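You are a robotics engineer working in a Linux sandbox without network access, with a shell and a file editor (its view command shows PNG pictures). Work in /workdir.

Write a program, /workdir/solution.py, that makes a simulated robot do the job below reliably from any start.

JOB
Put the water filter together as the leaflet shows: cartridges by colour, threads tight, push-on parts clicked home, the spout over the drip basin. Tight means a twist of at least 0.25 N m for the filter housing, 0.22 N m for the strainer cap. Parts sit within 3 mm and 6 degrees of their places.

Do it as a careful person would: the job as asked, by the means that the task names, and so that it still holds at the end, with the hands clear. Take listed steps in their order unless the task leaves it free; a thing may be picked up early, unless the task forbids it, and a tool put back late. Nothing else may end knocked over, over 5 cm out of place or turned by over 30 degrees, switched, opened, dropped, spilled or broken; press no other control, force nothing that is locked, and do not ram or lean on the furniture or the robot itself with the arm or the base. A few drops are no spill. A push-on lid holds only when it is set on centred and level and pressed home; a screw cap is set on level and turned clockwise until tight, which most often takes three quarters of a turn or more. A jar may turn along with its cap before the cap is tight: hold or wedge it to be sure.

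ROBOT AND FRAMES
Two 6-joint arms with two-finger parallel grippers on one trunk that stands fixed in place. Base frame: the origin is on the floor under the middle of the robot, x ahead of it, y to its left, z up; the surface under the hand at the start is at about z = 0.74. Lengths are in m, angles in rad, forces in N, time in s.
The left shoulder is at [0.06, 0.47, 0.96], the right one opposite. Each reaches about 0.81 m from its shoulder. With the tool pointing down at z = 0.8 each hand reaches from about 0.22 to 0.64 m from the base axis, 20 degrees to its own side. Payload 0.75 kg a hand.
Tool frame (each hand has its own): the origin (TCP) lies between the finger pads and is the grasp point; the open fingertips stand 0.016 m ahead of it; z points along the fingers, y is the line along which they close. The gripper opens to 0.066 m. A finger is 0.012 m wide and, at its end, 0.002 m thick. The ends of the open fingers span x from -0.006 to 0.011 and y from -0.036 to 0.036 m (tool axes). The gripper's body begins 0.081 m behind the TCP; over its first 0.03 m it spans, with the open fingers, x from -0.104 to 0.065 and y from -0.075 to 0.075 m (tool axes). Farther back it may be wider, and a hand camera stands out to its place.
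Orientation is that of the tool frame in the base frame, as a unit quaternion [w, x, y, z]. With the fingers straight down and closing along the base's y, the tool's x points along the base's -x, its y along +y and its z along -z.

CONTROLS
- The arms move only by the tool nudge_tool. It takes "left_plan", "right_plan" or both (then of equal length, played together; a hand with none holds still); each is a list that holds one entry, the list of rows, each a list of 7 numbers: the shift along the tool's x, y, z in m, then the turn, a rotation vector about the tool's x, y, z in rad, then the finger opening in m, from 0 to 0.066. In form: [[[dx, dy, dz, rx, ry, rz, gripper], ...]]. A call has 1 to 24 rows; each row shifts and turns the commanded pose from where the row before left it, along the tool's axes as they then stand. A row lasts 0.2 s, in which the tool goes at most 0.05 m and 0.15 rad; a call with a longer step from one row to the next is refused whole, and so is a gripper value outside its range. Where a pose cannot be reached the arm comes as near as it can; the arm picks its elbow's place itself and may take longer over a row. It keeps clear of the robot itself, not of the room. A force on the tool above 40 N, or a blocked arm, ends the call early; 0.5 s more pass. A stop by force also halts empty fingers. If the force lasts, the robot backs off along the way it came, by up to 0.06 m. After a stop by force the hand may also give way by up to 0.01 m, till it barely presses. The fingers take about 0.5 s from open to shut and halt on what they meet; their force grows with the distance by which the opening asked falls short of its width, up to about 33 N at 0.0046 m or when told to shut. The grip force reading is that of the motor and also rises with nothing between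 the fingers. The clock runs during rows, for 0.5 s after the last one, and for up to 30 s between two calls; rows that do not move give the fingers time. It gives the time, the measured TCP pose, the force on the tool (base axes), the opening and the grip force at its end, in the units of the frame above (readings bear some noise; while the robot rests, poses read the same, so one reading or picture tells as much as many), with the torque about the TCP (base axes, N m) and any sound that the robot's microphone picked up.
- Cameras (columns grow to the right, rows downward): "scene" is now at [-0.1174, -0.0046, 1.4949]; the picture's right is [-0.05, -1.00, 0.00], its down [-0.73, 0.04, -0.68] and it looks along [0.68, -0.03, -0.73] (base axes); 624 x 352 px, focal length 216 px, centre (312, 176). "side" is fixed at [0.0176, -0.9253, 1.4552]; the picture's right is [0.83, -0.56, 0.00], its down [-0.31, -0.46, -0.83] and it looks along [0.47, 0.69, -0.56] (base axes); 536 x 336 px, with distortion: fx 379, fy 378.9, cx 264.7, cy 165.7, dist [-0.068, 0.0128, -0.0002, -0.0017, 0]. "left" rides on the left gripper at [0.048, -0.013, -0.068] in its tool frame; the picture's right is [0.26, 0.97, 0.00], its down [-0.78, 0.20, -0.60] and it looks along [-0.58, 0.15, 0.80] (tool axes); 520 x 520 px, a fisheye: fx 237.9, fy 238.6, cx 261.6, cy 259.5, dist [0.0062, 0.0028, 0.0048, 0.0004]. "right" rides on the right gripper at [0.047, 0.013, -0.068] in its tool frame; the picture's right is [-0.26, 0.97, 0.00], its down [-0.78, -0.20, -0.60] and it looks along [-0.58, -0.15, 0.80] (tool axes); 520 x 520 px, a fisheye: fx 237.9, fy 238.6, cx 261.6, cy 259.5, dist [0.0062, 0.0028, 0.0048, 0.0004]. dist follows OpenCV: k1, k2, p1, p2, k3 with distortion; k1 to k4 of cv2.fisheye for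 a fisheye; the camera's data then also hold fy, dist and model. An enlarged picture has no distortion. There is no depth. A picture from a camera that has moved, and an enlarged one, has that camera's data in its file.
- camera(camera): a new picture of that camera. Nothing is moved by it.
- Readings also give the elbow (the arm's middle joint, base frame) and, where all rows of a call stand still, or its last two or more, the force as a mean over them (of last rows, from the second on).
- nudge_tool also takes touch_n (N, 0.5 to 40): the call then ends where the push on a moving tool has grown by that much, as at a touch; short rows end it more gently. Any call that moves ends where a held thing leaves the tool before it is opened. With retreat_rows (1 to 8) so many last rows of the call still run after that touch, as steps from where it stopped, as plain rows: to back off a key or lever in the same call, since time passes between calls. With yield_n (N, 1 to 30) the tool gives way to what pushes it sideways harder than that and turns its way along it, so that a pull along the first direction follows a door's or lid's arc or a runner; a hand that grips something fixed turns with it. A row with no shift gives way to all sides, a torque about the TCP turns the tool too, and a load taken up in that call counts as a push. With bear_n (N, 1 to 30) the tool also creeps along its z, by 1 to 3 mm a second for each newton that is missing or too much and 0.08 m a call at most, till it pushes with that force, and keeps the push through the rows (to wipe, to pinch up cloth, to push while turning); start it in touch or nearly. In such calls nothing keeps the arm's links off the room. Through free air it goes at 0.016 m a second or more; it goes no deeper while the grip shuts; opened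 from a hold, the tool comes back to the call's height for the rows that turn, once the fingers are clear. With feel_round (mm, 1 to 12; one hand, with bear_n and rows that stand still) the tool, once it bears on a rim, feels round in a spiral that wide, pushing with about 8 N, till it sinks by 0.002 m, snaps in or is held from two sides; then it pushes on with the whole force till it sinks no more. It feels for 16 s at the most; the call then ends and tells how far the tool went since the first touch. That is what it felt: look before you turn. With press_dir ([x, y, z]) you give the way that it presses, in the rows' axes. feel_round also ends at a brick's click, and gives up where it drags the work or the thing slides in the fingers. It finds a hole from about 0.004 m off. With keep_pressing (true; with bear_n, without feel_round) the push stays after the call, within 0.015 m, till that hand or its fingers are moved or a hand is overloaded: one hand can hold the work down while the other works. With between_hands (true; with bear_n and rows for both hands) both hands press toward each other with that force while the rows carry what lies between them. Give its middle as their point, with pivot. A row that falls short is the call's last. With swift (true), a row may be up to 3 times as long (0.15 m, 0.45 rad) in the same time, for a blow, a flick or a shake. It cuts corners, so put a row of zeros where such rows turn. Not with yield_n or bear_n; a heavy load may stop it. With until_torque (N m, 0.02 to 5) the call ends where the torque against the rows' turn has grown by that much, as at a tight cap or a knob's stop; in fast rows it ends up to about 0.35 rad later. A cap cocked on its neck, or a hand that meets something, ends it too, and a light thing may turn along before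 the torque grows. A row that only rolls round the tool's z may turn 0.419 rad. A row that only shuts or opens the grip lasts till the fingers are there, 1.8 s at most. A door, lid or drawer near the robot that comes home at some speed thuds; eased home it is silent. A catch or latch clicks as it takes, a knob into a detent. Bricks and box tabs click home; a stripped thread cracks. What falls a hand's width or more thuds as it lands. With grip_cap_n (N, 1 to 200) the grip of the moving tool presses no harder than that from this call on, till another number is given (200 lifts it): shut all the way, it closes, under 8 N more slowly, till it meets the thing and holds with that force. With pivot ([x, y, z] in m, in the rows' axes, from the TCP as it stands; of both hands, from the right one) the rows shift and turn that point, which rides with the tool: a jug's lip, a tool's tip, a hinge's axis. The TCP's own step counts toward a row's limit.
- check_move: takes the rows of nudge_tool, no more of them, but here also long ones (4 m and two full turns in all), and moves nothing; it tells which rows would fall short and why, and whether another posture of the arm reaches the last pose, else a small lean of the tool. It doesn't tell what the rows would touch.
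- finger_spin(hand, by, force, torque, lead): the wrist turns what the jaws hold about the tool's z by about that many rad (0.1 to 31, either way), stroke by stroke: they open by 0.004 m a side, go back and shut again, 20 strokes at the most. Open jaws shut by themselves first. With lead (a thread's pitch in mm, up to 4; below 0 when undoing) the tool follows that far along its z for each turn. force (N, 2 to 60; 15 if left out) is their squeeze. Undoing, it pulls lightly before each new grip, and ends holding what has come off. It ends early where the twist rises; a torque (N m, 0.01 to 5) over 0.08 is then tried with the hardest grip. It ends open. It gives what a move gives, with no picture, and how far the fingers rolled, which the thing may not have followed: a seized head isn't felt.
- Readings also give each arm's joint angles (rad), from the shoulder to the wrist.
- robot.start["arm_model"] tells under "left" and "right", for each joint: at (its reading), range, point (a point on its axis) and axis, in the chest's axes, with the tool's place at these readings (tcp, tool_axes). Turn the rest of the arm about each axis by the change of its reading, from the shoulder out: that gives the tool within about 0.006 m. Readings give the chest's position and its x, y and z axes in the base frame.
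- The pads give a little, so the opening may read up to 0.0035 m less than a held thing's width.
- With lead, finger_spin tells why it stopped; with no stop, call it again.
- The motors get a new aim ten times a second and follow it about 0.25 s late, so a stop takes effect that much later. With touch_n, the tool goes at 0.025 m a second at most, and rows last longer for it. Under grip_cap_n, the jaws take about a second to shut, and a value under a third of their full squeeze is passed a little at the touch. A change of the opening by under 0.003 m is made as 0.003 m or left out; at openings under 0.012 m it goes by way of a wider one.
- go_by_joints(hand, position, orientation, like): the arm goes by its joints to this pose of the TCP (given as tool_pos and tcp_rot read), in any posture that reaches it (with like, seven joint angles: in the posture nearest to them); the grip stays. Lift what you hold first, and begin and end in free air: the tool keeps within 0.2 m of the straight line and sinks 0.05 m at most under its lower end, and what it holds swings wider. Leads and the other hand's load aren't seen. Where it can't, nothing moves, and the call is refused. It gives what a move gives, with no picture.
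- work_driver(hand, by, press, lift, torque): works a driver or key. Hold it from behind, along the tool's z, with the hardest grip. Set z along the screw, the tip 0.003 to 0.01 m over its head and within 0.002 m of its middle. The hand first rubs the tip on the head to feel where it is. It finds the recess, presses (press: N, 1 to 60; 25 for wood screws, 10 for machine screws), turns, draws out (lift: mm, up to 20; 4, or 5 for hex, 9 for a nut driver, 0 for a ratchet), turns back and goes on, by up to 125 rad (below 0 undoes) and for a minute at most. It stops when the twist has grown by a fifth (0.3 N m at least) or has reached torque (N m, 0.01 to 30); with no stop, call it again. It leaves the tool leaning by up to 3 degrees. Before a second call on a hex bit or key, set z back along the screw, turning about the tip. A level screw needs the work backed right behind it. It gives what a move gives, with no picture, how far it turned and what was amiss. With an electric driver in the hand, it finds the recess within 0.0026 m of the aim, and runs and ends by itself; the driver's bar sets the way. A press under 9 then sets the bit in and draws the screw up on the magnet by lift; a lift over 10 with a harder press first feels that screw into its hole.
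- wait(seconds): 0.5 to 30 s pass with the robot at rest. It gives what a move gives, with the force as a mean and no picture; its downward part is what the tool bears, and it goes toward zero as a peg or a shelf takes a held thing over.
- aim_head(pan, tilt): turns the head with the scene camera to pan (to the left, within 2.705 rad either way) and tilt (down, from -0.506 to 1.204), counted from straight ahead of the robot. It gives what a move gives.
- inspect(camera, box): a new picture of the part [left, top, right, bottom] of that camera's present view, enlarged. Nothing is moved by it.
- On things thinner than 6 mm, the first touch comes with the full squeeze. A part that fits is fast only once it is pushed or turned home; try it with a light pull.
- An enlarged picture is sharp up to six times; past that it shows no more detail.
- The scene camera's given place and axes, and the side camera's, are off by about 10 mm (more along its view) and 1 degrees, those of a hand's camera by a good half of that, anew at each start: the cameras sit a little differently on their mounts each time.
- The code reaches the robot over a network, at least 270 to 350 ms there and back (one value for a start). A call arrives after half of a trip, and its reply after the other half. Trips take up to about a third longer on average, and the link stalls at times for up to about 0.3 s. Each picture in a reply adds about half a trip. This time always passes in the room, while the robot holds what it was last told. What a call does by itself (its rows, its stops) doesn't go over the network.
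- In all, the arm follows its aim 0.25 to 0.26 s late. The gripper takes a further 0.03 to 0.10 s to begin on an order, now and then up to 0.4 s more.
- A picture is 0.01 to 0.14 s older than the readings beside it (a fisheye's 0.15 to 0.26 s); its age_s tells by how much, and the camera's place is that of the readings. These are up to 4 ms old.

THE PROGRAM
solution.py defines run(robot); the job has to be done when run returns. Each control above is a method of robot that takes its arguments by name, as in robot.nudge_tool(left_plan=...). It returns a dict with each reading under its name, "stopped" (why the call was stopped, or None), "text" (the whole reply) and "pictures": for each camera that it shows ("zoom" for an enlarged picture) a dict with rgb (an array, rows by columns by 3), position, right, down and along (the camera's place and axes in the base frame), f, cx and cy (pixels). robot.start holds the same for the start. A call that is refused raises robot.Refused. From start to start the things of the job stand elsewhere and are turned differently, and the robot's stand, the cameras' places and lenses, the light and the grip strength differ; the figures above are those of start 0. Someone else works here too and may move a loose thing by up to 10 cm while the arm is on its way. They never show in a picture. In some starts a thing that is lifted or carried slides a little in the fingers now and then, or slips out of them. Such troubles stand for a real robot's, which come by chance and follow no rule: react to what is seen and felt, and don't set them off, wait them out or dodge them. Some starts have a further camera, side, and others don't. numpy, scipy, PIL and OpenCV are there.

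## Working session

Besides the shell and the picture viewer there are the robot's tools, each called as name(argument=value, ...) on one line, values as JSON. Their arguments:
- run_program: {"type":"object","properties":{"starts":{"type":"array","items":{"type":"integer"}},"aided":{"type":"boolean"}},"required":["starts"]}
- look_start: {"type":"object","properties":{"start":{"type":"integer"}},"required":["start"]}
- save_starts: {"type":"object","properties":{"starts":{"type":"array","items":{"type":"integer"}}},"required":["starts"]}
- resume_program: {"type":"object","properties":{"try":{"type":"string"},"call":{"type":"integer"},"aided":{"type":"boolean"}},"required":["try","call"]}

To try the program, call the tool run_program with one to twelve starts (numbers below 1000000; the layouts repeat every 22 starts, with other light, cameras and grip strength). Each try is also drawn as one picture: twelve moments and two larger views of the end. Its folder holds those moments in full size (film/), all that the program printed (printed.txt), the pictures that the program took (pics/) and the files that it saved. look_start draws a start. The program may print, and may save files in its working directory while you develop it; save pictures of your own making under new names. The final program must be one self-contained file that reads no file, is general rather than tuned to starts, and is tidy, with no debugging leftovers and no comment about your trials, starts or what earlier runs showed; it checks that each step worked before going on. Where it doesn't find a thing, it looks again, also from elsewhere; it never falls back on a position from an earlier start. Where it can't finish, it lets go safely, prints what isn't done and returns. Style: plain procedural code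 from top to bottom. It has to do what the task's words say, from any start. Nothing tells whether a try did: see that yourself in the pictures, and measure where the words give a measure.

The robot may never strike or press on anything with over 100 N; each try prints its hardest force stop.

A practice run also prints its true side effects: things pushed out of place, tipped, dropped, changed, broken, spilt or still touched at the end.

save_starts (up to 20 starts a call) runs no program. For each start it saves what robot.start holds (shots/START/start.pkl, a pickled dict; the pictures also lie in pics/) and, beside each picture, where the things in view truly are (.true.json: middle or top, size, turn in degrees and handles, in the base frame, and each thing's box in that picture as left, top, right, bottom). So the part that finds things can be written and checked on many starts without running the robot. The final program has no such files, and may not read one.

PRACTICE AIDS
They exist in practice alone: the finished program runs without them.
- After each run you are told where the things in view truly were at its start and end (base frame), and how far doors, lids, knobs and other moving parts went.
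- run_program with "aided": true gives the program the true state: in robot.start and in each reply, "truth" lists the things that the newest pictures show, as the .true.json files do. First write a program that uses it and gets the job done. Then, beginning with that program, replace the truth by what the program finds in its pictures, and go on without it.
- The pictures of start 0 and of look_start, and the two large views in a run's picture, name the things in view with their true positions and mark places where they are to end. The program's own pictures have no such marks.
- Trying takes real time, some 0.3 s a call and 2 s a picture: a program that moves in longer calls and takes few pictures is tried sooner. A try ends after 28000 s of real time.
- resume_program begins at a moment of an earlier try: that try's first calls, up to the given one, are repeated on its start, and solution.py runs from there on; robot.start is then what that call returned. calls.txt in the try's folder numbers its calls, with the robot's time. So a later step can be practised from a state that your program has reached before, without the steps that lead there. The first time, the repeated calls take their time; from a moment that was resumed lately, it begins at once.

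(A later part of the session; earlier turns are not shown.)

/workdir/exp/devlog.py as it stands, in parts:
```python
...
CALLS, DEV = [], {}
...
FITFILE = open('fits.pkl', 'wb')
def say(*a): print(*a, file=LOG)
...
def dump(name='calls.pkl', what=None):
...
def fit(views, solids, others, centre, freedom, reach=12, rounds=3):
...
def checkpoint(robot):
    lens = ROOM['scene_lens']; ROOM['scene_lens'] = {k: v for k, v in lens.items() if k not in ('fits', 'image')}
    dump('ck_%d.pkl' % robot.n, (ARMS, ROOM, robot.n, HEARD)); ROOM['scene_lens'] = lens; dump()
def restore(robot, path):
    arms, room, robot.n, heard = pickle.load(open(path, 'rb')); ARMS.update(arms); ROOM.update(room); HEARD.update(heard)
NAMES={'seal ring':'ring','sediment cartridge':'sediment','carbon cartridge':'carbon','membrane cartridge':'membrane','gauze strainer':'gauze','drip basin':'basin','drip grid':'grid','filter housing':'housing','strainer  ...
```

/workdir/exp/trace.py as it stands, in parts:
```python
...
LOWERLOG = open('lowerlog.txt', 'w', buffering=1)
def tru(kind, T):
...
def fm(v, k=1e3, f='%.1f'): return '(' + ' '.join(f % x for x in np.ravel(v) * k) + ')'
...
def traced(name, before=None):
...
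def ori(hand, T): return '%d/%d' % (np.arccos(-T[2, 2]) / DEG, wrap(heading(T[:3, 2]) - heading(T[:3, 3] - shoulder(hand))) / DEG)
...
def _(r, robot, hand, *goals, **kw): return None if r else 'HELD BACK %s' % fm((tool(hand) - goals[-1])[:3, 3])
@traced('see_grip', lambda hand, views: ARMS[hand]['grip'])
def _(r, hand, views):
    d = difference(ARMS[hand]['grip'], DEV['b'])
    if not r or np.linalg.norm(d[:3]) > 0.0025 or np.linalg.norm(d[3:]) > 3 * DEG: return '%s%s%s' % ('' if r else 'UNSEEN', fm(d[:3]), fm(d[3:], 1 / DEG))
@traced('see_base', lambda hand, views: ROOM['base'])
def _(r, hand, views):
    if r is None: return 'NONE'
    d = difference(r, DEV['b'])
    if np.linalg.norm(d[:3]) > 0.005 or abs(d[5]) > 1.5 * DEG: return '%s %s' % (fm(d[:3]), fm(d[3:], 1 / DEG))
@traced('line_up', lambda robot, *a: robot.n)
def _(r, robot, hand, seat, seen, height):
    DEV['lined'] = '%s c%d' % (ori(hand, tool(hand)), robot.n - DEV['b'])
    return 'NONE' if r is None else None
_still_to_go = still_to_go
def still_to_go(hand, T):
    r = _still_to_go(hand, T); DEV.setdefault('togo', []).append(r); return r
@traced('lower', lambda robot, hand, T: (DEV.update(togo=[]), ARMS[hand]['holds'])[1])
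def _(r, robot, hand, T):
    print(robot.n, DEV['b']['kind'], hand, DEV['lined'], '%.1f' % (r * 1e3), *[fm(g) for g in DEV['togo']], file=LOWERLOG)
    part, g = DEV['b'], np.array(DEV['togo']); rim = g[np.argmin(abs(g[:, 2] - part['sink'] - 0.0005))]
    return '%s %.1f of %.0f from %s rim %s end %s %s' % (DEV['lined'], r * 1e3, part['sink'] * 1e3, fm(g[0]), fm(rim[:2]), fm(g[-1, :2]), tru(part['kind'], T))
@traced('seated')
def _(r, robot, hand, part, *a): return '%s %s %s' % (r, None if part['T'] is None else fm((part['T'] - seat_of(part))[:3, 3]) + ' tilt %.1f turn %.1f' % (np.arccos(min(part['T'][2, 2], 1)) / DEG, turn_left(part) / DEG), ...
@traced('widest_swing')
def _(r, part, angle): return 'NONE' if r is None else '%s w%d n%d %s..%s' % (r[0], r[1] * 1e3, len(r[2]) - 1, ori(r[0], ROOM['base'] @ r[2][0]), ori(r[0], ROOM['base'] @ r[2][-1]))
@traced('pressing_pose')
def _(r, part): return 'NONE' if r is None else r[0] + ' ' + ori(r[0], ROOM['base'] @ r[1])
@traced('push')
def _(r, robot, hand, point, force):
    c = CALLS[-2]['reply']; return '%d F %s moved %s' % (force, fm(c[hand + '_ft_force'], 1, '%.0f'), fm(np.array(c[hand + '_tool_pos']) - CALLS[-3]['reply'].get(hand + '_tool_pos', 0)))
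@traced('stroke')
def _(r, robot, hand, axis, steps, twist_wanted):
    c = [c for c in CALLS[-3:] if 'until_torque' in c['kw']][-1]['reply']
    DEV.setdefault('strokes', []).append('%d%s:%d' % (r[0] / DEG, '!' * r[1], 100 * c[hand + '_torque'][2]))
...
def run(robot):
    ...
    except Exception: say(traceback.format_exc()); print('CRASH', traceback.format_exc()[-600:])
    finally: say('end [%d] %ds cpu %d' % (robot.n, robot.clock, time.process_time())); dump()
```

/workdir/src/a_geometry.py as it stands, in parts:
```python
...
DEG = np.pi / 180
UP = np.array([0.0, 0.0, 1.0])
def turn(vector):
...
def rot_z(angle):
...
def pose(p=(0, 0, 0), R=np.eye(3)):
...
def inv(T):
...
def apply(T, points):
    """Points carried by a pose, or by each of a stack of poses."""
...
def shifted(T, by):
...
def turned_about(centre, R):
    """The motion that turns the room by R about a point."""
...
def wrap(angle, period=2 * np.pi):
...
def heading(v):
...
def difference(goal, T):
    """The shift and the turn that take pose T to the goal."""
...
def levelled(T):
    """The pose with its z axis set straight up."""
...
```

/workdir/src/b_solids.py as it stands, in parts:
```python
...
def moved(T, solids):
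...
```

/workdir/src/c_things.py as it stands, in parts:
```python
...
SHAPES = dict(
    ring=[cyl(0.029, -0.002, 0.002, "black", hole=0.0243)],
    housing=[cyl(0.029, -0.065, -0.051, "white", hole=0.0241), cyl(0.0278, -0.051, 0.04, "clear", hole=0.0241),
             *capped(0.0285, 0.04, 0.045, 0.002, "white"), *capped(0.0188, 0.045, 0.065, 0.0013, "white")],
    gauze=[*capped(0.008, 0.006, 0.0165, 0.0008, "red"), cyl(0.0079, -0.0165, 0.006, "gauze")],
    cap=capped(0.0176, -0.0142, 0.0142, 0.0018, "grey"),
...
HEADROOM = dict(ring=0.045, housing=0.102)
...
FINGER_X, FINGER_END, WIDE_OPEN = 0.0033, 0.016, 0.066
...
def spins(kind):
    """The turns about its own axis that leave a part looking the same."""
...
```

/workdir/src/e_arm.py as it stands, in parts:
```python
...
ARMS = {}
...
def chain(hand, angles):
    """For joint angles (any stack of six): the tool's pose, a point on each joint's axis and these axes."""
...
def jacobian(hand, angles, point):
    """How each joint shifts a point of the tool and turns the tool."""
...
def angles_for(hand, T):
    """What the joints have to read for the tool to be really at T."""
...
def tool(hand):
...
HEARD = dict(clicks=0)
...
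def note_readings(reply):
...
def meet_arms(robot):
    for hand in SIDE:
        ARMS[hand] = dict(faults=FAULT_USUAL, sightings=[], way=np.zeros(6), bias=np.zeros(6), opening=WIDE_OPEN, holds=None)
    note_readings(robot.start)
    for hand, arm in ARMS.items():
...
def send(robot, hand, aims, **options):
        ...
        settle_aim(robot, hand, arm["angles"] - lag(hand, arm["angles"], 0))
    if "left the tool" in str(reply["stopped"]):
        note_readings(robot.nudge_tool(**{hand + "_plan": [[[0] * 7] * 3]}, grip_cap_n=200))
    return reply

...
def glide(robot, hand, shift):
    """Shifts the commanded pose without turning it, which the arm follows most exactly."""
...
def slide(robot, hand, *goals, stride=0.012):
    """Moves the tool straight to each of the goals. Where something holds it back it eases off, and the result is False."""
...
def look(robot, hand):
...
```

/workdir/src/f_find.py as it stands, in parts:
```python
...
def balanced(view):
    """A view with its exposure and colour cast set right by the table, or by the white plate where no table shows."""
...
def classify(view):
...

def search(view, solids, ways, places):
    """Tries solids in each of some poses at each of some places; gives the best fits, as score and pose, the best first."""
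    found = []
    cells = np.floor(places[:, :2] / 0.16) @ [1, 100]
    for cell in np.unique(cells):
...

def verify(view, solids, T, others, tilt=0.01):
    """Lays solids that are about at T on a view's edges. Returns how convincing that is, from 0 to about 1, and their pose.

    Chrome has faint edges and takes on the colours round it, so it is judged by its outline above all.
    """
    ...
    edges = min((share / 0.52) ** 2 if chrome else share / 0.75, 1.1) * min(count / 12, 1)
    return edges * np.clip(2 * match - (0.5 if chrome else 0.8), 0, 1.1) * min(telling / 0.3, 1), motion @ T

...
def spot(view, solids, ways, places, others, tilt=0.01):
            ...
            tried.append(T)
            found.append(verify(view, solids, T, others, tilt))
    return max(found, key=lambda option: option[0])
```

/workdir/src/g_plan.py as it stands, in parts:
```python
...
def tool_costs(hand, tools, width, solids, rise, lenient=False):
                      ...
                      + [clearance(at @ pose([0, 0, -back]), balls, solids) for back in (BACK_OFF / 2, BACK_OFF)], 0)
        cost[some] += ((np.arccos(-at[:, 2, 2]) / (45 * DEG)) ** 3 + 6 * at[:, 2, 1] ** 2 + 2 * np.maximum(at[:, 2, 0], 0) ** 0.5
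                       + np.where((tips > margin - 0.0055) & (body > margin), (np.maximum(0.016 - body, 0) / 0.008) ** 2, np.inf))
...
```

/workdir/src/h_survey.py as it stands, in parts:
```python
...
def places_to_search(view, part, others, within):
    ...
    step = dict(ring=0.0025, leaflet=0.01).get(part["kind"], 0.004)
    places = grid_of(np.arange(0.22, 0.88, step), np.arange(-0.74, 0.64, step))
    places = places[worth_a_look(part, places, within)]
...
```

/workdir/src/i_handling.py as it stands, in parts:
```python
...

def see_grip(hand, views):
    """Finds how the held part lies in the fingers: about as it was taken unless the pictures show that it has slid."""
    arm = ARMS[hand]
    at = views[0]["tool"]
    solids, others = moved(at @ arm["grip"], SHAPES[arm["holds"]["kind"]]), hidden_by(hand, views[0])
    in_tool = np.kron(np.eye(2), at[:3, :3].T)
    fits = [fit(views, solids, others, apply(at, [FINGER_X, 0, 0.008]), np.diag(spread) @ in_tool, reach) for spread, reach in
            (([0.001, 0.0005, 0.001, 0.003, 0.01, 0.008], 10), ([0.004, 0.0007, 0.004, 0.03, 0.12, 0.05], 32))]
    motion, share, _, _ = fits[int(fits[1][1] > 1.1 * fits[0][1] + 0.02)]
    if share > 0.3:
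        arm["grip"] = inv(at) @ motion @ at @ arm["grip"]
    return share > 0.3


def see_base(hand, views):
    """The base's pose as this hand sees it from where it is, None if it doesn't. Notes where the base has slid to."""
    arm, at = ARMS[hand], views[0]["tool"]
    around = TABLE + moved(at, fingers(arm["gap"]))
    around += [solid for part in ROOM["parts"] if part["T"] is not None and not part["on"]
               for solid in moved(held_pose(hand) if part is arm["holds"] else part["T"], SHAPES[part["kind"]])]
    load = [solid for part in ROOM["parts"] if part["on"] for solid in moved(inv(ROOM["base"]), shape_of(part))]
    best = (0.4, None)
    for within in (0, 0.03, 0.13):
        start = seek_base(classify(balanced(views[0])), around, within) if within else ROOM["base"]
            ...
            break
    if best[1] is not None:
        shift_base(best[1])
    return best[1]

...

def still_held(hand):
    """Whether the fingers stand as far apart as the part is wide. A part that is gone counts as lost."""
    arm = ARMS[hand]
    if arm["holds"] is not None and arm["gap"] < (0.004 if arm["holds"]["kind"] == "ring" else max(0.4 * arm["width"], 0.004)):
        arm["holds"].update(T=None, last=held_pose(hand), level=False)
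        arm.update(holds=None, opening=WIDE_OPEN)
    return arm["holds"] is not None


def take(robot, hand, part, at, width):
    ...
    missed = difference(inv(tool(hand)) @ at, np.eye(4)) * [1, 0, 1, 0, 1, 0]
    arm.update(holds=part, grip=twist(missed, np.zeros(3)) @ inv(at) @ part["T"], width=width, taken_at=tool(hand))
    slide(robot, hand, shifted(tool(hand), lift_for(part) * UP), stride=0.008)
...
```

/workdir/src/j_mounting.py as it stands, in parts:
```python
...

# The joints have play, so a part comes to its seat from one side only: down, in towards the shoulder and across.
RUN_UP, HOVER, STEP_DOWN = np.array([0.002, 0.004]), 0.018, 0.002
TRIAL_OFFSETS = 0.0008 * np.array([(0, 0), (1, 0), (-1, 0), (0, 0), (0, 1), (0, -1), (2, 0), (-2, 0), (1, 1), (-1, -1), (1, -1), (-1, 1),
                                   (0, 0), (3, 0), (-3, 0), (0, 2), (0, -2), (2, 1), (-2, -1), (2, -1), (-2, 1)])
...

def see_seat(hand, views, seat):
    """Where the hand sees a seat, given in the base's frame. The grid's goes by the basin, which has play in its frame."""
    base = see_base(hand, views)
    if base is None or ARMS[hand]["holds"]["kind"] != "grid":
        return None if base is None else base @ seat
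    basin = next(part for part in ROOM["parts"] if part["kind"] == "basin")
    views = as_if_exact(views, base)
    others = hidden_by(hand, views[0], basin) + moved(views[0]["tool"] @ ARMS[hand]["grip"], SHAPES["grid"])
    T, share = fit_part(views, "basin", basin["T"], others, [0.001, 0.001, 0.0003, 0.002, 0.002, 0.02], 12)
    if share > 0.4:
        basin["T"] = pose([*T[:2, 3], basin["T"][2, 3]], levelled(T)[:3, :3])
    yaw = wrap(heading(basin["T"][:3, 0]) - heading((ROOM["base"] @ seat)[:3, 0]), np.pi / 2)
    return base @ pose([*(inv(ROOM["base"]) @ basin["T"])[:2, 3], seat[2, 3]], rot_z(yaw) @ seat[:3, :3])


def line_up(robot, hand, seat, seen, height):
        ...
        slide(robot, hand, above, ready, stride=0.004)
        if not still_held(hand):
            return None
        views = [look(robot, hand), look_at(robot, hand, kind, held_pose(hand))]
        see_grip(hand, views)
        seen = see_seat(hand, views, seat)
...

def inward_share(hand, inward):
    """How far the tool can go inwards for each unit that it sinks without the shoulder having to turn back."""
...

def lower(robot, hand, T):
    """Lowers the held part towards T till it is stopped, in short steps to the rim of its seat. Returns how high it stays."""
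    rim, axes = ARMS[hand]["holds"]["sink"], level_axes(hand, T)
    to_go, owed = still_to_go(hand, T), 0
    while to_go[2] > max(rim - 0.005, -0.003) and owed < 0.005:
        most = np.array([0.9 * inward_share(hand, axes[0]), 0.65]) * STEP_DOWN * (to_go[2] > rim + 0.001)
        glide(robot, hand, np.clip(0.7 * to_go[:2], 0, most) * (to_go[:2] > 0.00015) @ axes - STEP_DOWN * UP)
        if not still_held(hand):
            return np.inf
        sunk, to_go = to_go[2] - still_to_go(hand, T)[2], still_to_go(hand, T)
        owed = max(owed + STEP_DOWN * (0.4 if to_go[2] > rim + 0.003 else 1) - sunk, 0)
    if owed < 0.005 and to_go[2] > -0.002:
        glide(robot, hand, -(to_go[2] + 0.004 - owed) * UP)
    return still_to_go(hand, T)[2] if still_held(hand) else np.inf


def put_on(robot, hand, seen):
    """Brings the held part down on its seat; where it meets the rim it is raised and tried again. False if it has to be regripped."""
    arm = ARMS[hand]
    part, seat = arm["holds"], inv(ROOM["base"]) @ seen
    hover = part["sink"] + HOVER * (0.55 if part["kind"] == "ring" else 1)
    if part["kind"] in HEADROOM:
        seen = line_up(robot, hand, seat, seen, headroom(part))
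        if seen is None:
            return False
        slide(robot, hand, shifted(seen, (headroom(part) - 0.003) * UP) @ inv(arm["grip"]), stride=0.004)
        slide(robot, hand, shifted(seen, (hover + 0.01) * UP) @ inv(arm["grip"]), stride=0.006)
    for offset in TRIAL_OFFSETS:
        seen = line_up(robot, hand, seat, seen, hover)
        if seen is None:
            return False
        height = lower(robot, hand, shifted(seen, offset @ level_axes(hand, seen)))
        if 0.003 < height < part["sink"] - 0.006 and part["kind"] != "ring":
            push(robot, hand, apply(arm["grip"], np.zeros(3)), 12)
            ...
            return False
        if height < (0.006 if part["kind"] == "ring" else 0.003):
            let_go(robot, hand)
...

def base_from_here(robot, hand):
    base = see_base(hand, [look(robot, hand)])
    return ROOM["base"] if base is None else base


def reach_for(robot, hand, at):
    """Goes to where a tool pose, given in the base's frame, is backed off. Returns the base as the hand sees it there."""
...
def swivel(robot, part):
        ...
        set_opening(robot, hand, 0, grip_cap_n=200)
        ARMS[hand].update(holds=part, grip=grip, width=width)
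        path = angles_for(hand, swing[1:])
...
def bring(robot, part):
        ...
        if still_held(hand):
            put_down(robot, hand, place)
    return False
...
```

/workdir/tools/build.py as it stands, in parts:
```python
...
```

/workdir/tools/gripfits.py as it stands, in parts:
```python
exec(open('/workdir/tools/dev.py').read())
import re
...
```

View /workdir/view/a.png

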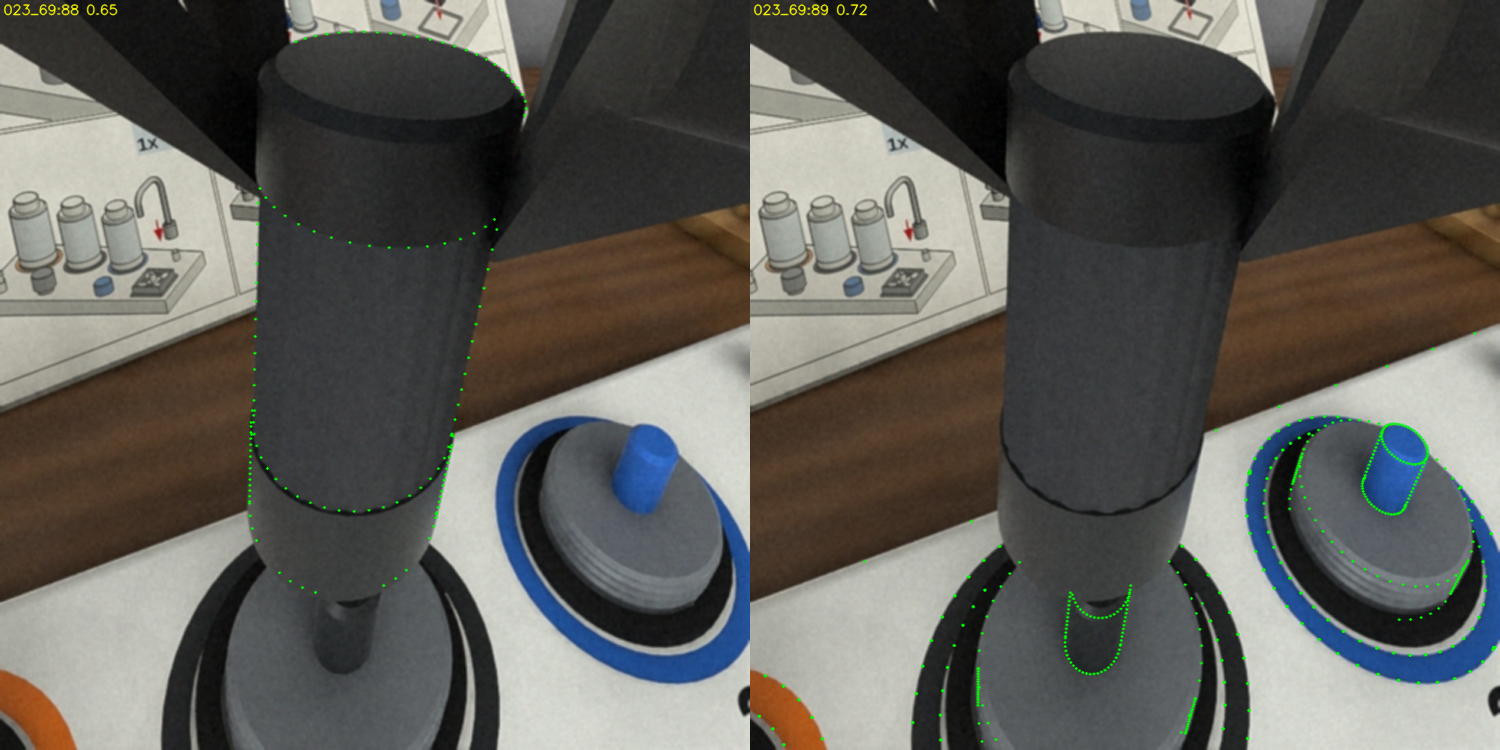

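```bash
cd /workdir; cat > /tmp/e.py <<'E'
exec(open('/workdir/tools/ed.py').read())
# chrome
sub('''def verify(view, solids, T, others, tilt=0.01):''','''def verify(view, solids, T, others, tilt=0.01, expected=True):''')
sub('''    Chrome has faint edges and takes on the colours round it, so it is judged by its outline above all.''',
'''    Chrome has faint edges and takes on the colours round it, so where it is expected its outline is enough.''')
sub('''    return edges * np.clip(2 * match - (0.5 if chrome else 0.8), 0, 1.1) * min(telling / 0.3, 1), motion @ T''',
'''    colours = np.clip(2 * match - (0.5 if chrome else 0.8), 0, 1.1) * min(telling / 0.3, 1)
    return edges * max(colours, 0.7 * (chrome and expected)), motion @ T''')
sub('found.append(verify(view, solids, T, others, tilt))','found.append(verify(view, solids, T, others, tilt, False))')
sub('np.arange(0.22, 0.88, step)','np.arange(0.18, 0.9, step)')
# slips
sub('''    if "left the tool" in str(reply["stopped"]):
        note_readings(robot.nudge_tool(**{hand + "_plan": [[[0] * 7] * 3]}, grip_cap_n=200))
''','''    arm["slipped"] |= "left the tool" in str(reply["stopped"])
''')
sub('opening=WIDE_OPEN, holds=None)\n    note_readings','opening=WIDE_OPEN, holds=None, slipped=False)\n    note_readings')
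redef('still_held','''
def still_held(hand):
    """Whether the part is still between the fingers, as their opening shows. One that is gone counts as lost."""
    arm = ARMS[hand]
    if arm["holds"] is not None and (arm["slipped"] or arm["gap"] < (0.3 if arm["holds"]["kind"] == "ring" else 0.4) * arm["width"]):
        arm["holds"].update(T=None, last=held_pose(hand), level=False)
        arm.update(holds=None, opening=WIDE_OPEN)
    return arm["holds"] is not None
''')
sub('width=width, taken_at=tool(hand))','width=width, taken_at=tool(hand), slipped=False)')
sub('ARMS[hand].update(holds=part, grip=grip, width=width)','ARMS[hand].update(holds=part, grip=grip, width=width, slipped=False)')
redef('see_grip','''
def see_grip(hand, views):
    """Finds how the held part lies in the fingers: about as it was taken, unless the pictures show that it has slid or tipped."""
    arm, at = ARMS[hand], views[0]["tool"]
    solids, others, pinch = SHAPES[arm["holds"]["kind"]], hidden_by(hand, views[0]), apply(at, [FINGER_X, 0, 0.008])
    if arm["holds"]["kind"] == "ring" and arm["gap"] < 0.05:
        return

    def laid(T, spread, reach):
        motion, share, count, _ = fit(views, moved(T, solids), others, pinch, np.diag(spread) @ np.kron(np.eye(2), at[:3, :3].T), reach)
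        return share * min(count / 60, 1), motion @ T

    firm, guesses = laid(at @ arm["grip"], [0.001, 0.0005, 0.001, 0.003, 0.01, 0.008], 10), [at @ arm["grip"]]
    if firm[0] < 0.48:
        ways = [turned_about(pinch, turn(angle * DEG * at[:3, 1])) @ guesses[0] for angle in range(-54, 55, 6)]
        places = grid_of(np.arange(-0.012, 0.013, 0.002), np.arange(-0.006, 0.031, 0.002)) @ at[:3, [0, 2, 1]].T
        guesses += [T for _, T in search(unexplained(classify(balanced(views[0])), others), solids, ways, places, np.inf)[:5]]
    slid = max([laid(T, [0.004, 0.0007, 0.004, 0.03, 0.12, 0.05], 32) for T in guesses], key=lambda option: option[0])
    share, T = slid if slid[0] > 1.1 * firm[0] + 0.02 else firm
    if share > 0.3:
        arm["grip"] = inv(at) @ T
''')
sub('def search(view, solids, ways, places):','def search(view, solids, ways, places, cell_size=0.16):')
sub('cells = np.floor(places[:, :2] / 0.16) @ [1, 100]','cells = np.floor(places[:, :2] / cell_size) @ [1, 100]')
redef('put_down','''
def touch_down(robot, hand, T):
    """Lowers the held part step by step till it rests on something, which should be when it is at T."""
    slide(robot, hand, shifted(tool(hand), -0.008 * UP), stride=0.004)
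    asked = height_over(hand, T)
    while asked > -0.004 and height_over(hand, T) - asked < 0.006 and still_held(hand):
        step = min(asked + 0.0045, 0.007)
        glide(robot, hand, -step * UP)
        asked -= step


def put_down(robot, hand, place=None):
    """Sets the held part down: at this place or, if it has slid so that this won't do, at any free one or where it was taken."""
    arm = ARMS[hand]
    part, T = arm["holds"], None
    for _ in range(3):
        T = None if place is None else carry(robot, hand, [(place, 0)], LIFT)
        for lying in (False, True):
            if T is None and still_held(hand):
                T = carry(robot, hand, [(free, 0) for free in resting_places(part["kind"], lying, surroundings())], LIFT)
        before, place = arm["grip"], T
        if T is None:
            break
        see_grip(hand, [look(robot, hand)])
        if (abs(difference(arm["grip"], before)) < np.repeat([0.006, 3 * DEG], 3)).all():
            break
    if T is None and still_held(hand):
        T = arm["taken_at"] @ arm["grip"]
        travel(robot, hand, angles_for(hand, shifted(arm["taken_at"], LIFT * UP)))
    if still_held(hand):
        touch_down(robot, hand, T)
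    if still_held(hand):
        let_go(robot, hand)
        part.update(T=shifted(T, (part["T"] - T)[:3, 3] * [1, 1, 0]), level=True)
''')
# the descent
between('# The joints have play, so a part comes','TRIAL_OFFSETS','''# The joints stick and have play, so a part comes to its seat from one side only, in two long steps, and with the elbow at rest.
RUN_UP, ELBOW_SLACK = np.array([0.001, 0.003]), (-0.009, 0.002)
HOVER = 0.014
''')
redef('line_up','''
def sinking(hand):
    """How the held part's foot, and how the commanded pose, shift with the aims of the three big joints while the elbow sticks."""
    arm = ARMS[hand]
    T, points, _ = chain(hand, arm["angles"])
    foot = apply(T, apply(arm["grip"], foot_of(arm["holds"]["kind"])))
    at_wrist, at_foot = [jacobian(hand, arm["angles"], point)[:3, :3] for point in (points[3], foot)]
    return at_wrist - at_foot * [0, 0, 1], at_wrist


def line_up(robot, hand, seat, seen, height, run_up):
    """Holds the part this high over its seat, with or without the run-up to it, going by pictures that show both.

    Returns the seat as the hand sees it, or None if the part is gone or has slid so that it can't be put on.
    """
    arm = ARMS[hand]
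    part, axes = arm["holds"], level_axes(hand, seen)
    rise = 0.005 if part["kind"] == "ring" else 0.014
    for _ in range(4):
        by_shoulder, by_elbow = (axes[0] @ sinking(hand)[1] / -sinking(hand)[1][2])[1:]
        short_by = run_up * (RUN_UP + [by_shoulder * (height - part["sink"]), 0])
        ready = shifted(seen, height * UP - short_by @ axes) @ inv(arm["grip"])
        above = shifted(ready, rise * UP - run_up * np.array([rise * (by_shoulder + min(abs(by_elbow), 1)) / 2, RUN_UP[1]]) @ axes)
        if height_over(hand, seen) < height - 0.004:
            slide(robot, hand, shifted(tool(hand), (above - tool(hand))[2, 3] * UP), stride=0.005)
        if not (still_held(hand) and slide(robot, hand, above, ready, stride=0.004) and still_held(hand)):
            return None
        views = [look(robot, hand), look_at(robot, hand, part["kind"], held_pose(hand))]
        see_grip(hand, views)
        seen = see_seat(hand, views, seat)
        if np.isinf(tool_costs(hand, seen[None] @ inv(arm["grip"]), arm["width"], surroundings(), height, True)[0]):
            return None
        to_go, askew = still_to_go(hand, seen) - [*short_by, height], difference(seen, held_pose(hand))[3:] / DEG
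        square = np.hypot(*askew[:2]) < 1.5 and (abs(askew[2]) < 0.7 or len(spins(part["kind"])) != 4)
        if square and (abs(to_go) < ([0.0016, 0.003, 0.005] if run_up else [0.003, 0.003, 0.006])).all():
            break
    return seen
''')
between('def inward_share(','def put_on(','''def lower(robot, hand, T):
    """Lowers the held part past the rim of its seat at T and, unless it is stopped there, right down. Returns how high it stays."""
    rim, axes, slack = ARMS[hand]["holds"]["sink"], np.vstack([level_axes(hand, T), -UP]), 0
    for last in (False, True):
        moves, commands = sinking(hand)
        moves, to_go = axes @ moves, still_to_go(hand, T) - [0, 0, rim]
        step = np.linalg.solve(moves, to_go)
        step[0] *= not last or step[0] * ARMS[hand]["way"][0] > 0.001
        step[2] = np.clip(step[2] * (1 + 0.5 * last) + slack, *ELBOW_SLACK) - slack
        step[1] += ((to_go[2] + 0.006 if last else to_go[2] / 2) - moves[2] @ step) / moves[2, 1]
        slack += step[2]
        glide(robot, hand, commands @ step)
        if not still_held(hand):
            return np.inf
    if 0.001 < still_to_go(hand, T)[2] < rim - 0.0025:
        glide(robot, hand, -(still_to_go(hand, T)[2] + 0.004) * UP)
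    return still_to_go(hand, T)[2] if still_held(hand) else np.inf


''')
sub('''    hover = part["sink"] + HOVER * (0.55 if part["kind"] == "ring" else 1)
    if part["kind"] in HEADROOM:
        seen = line_up(robot, hand, seat, seen, headroom(part))
        if seen is None:
            return False
        slide(robot, hand, shifted(seen, (headroom(part) - 0.003) * UP) @ inv(arm["grip"]), stride=0.004)
        slide(robot, hand, shifted(seen, (hover + 0.01) * UP) @ inv(arm["grip"]), stride=0.006)
    for offset in TRIAL_OFFSETS:
        seen = line_up(robot, hand, seat, seen, hover)
        if seen is None:
            return False
        height = lower(robot, hand, shifted(seen, offset @ level_axes(hand, seen)))
''','''    hover = part["sink"] + HOVER * (0.6 if part["kind"] == "ring" else 1)
    if part["kind"] in HEADROOM:
        seen = line_up(robot, hand, seat, seen, headroom(part), False)
        if seen is None or not slide(robot, hand, shifted(seen, (hover + 0.008) * UP) @ inv(arm["grip"]), stride=0.006):
            return False
    for offset in TRIAL_OFFSETS @ level_axes(hand, seen) @ ROOM["base"][:3, :3]:
        seen = line_up(robot, hand, shifted(seat, offset), seen, hover, True)
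        if seen is None:
            return False
        height = lower(robot, hand, seen)
''')
sub('''        if height < (0.006 if part["kind"] == "ring" else 0.003):''','''        if height < (0.009 if part["kind"] == "ring" else 0.003):''')
redef('see_seat','''
def see_seat(hand, views, seat):
    """Where the hand sees a seat, given in the base's frame. The grid's goes by the basin, which has play in its frame."""
    base = see_base(hand, views)
    if ARMS[hand]["holds"]["kind"] != "grid":
        return base @ seat
    basin = next(part for part in ROOM["parts"] if part["kind"] == "basin")
    views = as_if_exact(views, base)
    others = hidden_by(hand, views[0], basin) + moved(views[0]["tool"] @ ARMS[hand]["grip"], SHAPES["grid"])
    T, share = fit_part(views, "basin", basin["T"], others, [0.001, 0.001, 0.0003, 0.002, 0.002, 0.02], 12)
    if share > 0.4:
        basin["T"] = pose([*T[:2, 3], basin["T"][2, 3]], levelled(T)[:3, :3])
    yaw = wrap(heading(basin["T"][:3, 0]) - heading((ROOM["base"] @ seat)[:3, 0]), np.pi / 2)
    return base @ pose(seat[:3, 3] + (inv(ROOM["base"]) @ basin["T"] - basin["seat"])[:3, 3] * [1, 1, 0], rot_z(yaw) @ seat[:3, :3])
''')
sub('''part, seat = arm["holds"], inv(ROOM["base"]) @ seen''','''part, seat = arm["holds"], inv(ROOM["base"]) @ seen''')
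sub('''"""The base's pose as this hand sees it from where it is, None if it doesn't. Notes where the base has slid to."""''','''"""The base's pose as this hand sees it from where it is, or as noted if it is hidden. Notes where the base has slid to."""''')
sub('''    best = (0.4, None)
''','''    best = (0.4, ROOM["base"])
''')
sub('''    if best[1] is not None:
        shift_base(best[1])
''','''    shift_base(best[1])
''')
s=open('/workdir/src/j_mounting.py').read()
s=s.replace('''    base = see_base(hand, views)
    views = views if base is None else as_if_exact(views, base)
''','''    views = as_if_exact(views, see_base(hand, views))
''').replace('''def base_from_here(robot, hand):
    base = see_base(hand, [look(robot, hand)])
    return ROOM["base"] if base is None else base


''','').replace('base_from_here(robot, hand)','see_base(hand, [look(robot, hand)])')
open('/workdir/src/j_mounting.py','w').write(s)
sub('np.arccos(-at[:, 2, 2]) / (45 * DEG)','np.arccos(np.minimum(-at[:, 2, 2], 1)) / (45 * DEG)')
# trace
T='/workdir/exp/trace.py'
between("@traced('see_grip'","@traced('widest_swing')",'''@traced('see_grip', lambda hand, views: ARMS[hand]['grip'])
def _(r, hand, views):
    d = difference(ARMS[hand]['grip'], DEV['b'])
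    if np.linalg.norm(d[:3]) > 0.0025 or np.linalg.norm(d[3:]) > 3 * DEG: return '%s%s' % (fm(d[:3]), fm(d[3:], 1 / DEG))
@traced('see_base', lambda hand, views: ROOM['base'])
def _(r, hand, views):
    if r is DEV['b']: return 'HIDDEN'
    d = difference(r, DEV['b'])
    if np.linalg.norm(d[:3]) > 0.005 or abs(d[5]) > 1.5 * DEG: return '%s %s' % (fm(d[:3]), fm(d[3:], 1 / DEG))
@traced('line_up', lambda robot, *a: robot.n)
def _(r, robot, hand, seat, *a):
    DEV['lined'] = '%s c%d' % (ori(hand, tool(hand)), robot.n - DEV['b'])
    if r is not None:
        part = ARMS[hand]['holds']; nominal = r @ inv(seat) @ part['seat']
        DEV['hover'] = (part, true_at(part['kind'], r), level_axes(hand, r), (nominal - held_pose(hand))[:3, 3])
    return 'NONE' if r is None else None
def true_at(kind, T):
    c = [np.array(t['centre']) for t in DEV['robot'].truth or [] if NAMES.get(t['name']) == kind]
    return min(c, key=lambda p: np.linalg.norm(p - T[:3, 3])) if c else None
_still_to_go = still_to_go
def still_to_go(hand, T):
    r = _still_to_go(hand, T); DEV.setdefault('togo', []).append(r); return r
@traced('lower', lambda robot, hand, T: (DEV.update(togo=[]), ARMS[hand]['holds'])[1])
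def _(r, robot, hand, T):
    part, g = DEV['b'], DEV['togo']
    print(robot.n, part['kind'], hand, DEV['lined'], '%.1f' % (r * 1e3), *[fm(x) for x in g], file=LOWERLOG)
    return '%s %.1f of %.0f %s %s' % (DEV['lined'], r * 1e3, part['sink'] * 1e3, ''.join(fm(x) for x in g[:3]), tru(part['kind'], T) if r > 0.003 else '')
@traced('seated')
def _(r, robot, hand, part, *a):
    hover, now = DEV.pop('hover', [None]), true_at(part['kind'], seat_of(part))
    bias = ' bias %s' % fm(np.vstack([hover[2], UP]) @ (now - hover[1] - hover[3])) if r and hover[0] is part and now is not None and hover[1] is not None else ''
    return '%s %s %s%s' % (r, None if part['T'] is None else fm((part['T'] - seat_of(part))[:3, 3]) + ' t%.1f turn %.0f' % (np.arccos(min(part['T'][2, 2], 1)) / DEG, turn_left(part) / DEG), tru(part['kind'], seat_of(part)), bias)
''',T)
sub('''    lens = ROOM['scene_lens']; ROOM['scene_lens'] = {k: v for k, v in lens.items() if k not in ('fits', 'image')}
    dump('ck_%d.pkl' % robot.n, (ARMS, ROOM, robot.n, HEARD)); ROOM['scene_lens'] = lens; dump()''','''    slim = lambda lens: {k: v for k, v in lens.items() if k not in ('fits', 'image')}
    dump('ck_%d.pkl' % robot.n, ({h: dict(a, lens=slim(a['lens'])) for h, a in ARMS.items()}, dict(ROOM, scene_lens=slim(ROOM['scene_lens'])), robot.n, HEARD)); dump()''','/workdir/exp/devlog.py')
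sub("finally: say('end","finally: FITFILE.close(); say('end",T)
E
python3 /tmp/e.py && python3 tools/build.py exp/devlog.py exp/trace.py && cat > /tmp/t.py <<'E'
exec(open('/workdir/tools/dev.py').read())
import time
for run,ck,k,kind,hand in (('023_77',246,97,'membrane','right'),('023_77',246,90,'membrane','left'),('023_69',241,87,'carbon','left')):
    load_ck(run,ck); F=load_fit(run,k); part=[p for p in ROOM['parts'] if p['kind']==kind][0]
    at=F['views'][0]['tool']; T=F['solids'][0]['T']@inv(SHAPES[kind][0]['T'])
    ARMS[hand].update(holds=part,grip=inv(at)@T,gap=0.034,angles=F['views'][0]['angles']); g=ARMS[hand]['grip']
    t=time.time(); see_grip(hand,F['views']); print(difference(ARMS[hand]['grip'],g)*np.repeat([1e3,1/DEG],3),time.time()-t)
    m,c=sinking(hand); ax=np.vstack([level_axes(hand,T),-UP]); print(ax@m,ax@c,(ax[0]@c/-c[2])[1:])
E
python3 /tmp/t.py
```

```text
2305 lines
[ -9.5505  -0.2975   5.7003  -0.2412 -27.4613  -0.322 ] 0.5468363761901855
[[ 0.0092 -0.1162 -0.2455]
 [-0.556  -0.0019 -0.0041]
 [ 0.      0.5561 -0.1321]] [[ 0.0092 -0.1162  0.0455]
 [-0.556  -0.0019  0.0008]
 [ 0.      0.5561  0.2965]] [-0.2089  0.1536]
[ 3.6744  1.7287  4.9069 -0.8483 -6.6997  3.4105] 0.5465893745422363
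[[-0.0664 -0.0642 -0.2108]
 [-0.5858  0.0073  0.0239]
 [ 0.      0.5896 -0.1362]] [[-0.0664 -0.0642  0.0292]
 [-0.5858  0.0073 -0.0033]
 [ 0.      0.5896  0.2986]] [-0.1089  0.0978]
[-2.8767  0.6232 -0.1585 -0.099  -1.0673  0.4427] 0.09532451629638672
[[-0.0092 -0.1169 -0.249 ]
 [-0.5691  0.0019  0.004 ]
 [ 0.      0.5691 -0.1032]] [[-0.0092 -0.1169  0.0262]
 [-0.5691  0.0019 -0.0004]
 [ 0.      0.5691  0.2989]] [-0.2055  0.0877]/tmp/t.py:8: RuntimeWarning: divide by zero encountered in divide
  m,c=sinking(hand); ax=np.vstack([level_axes(hand,T),-UP]); print(ax@m,ax@c,(ax[0]@c/-c[2])[1:])
```

```bash
cd /workdir; wc -l src/*.py
```

```text
   104 src/a_geometry.py
   109 src/b_solids.py
   155 src/c_things.py
   141 src/d_pictures.py
   320 src/e_arm.py
   149 src/f_find.py
   259 src/g_plan.py
   239 src/h_survey.py
   222 src/i_handling.py
   354 src/j_mounting.py
    81 src/k_run.py
  2133 total
```

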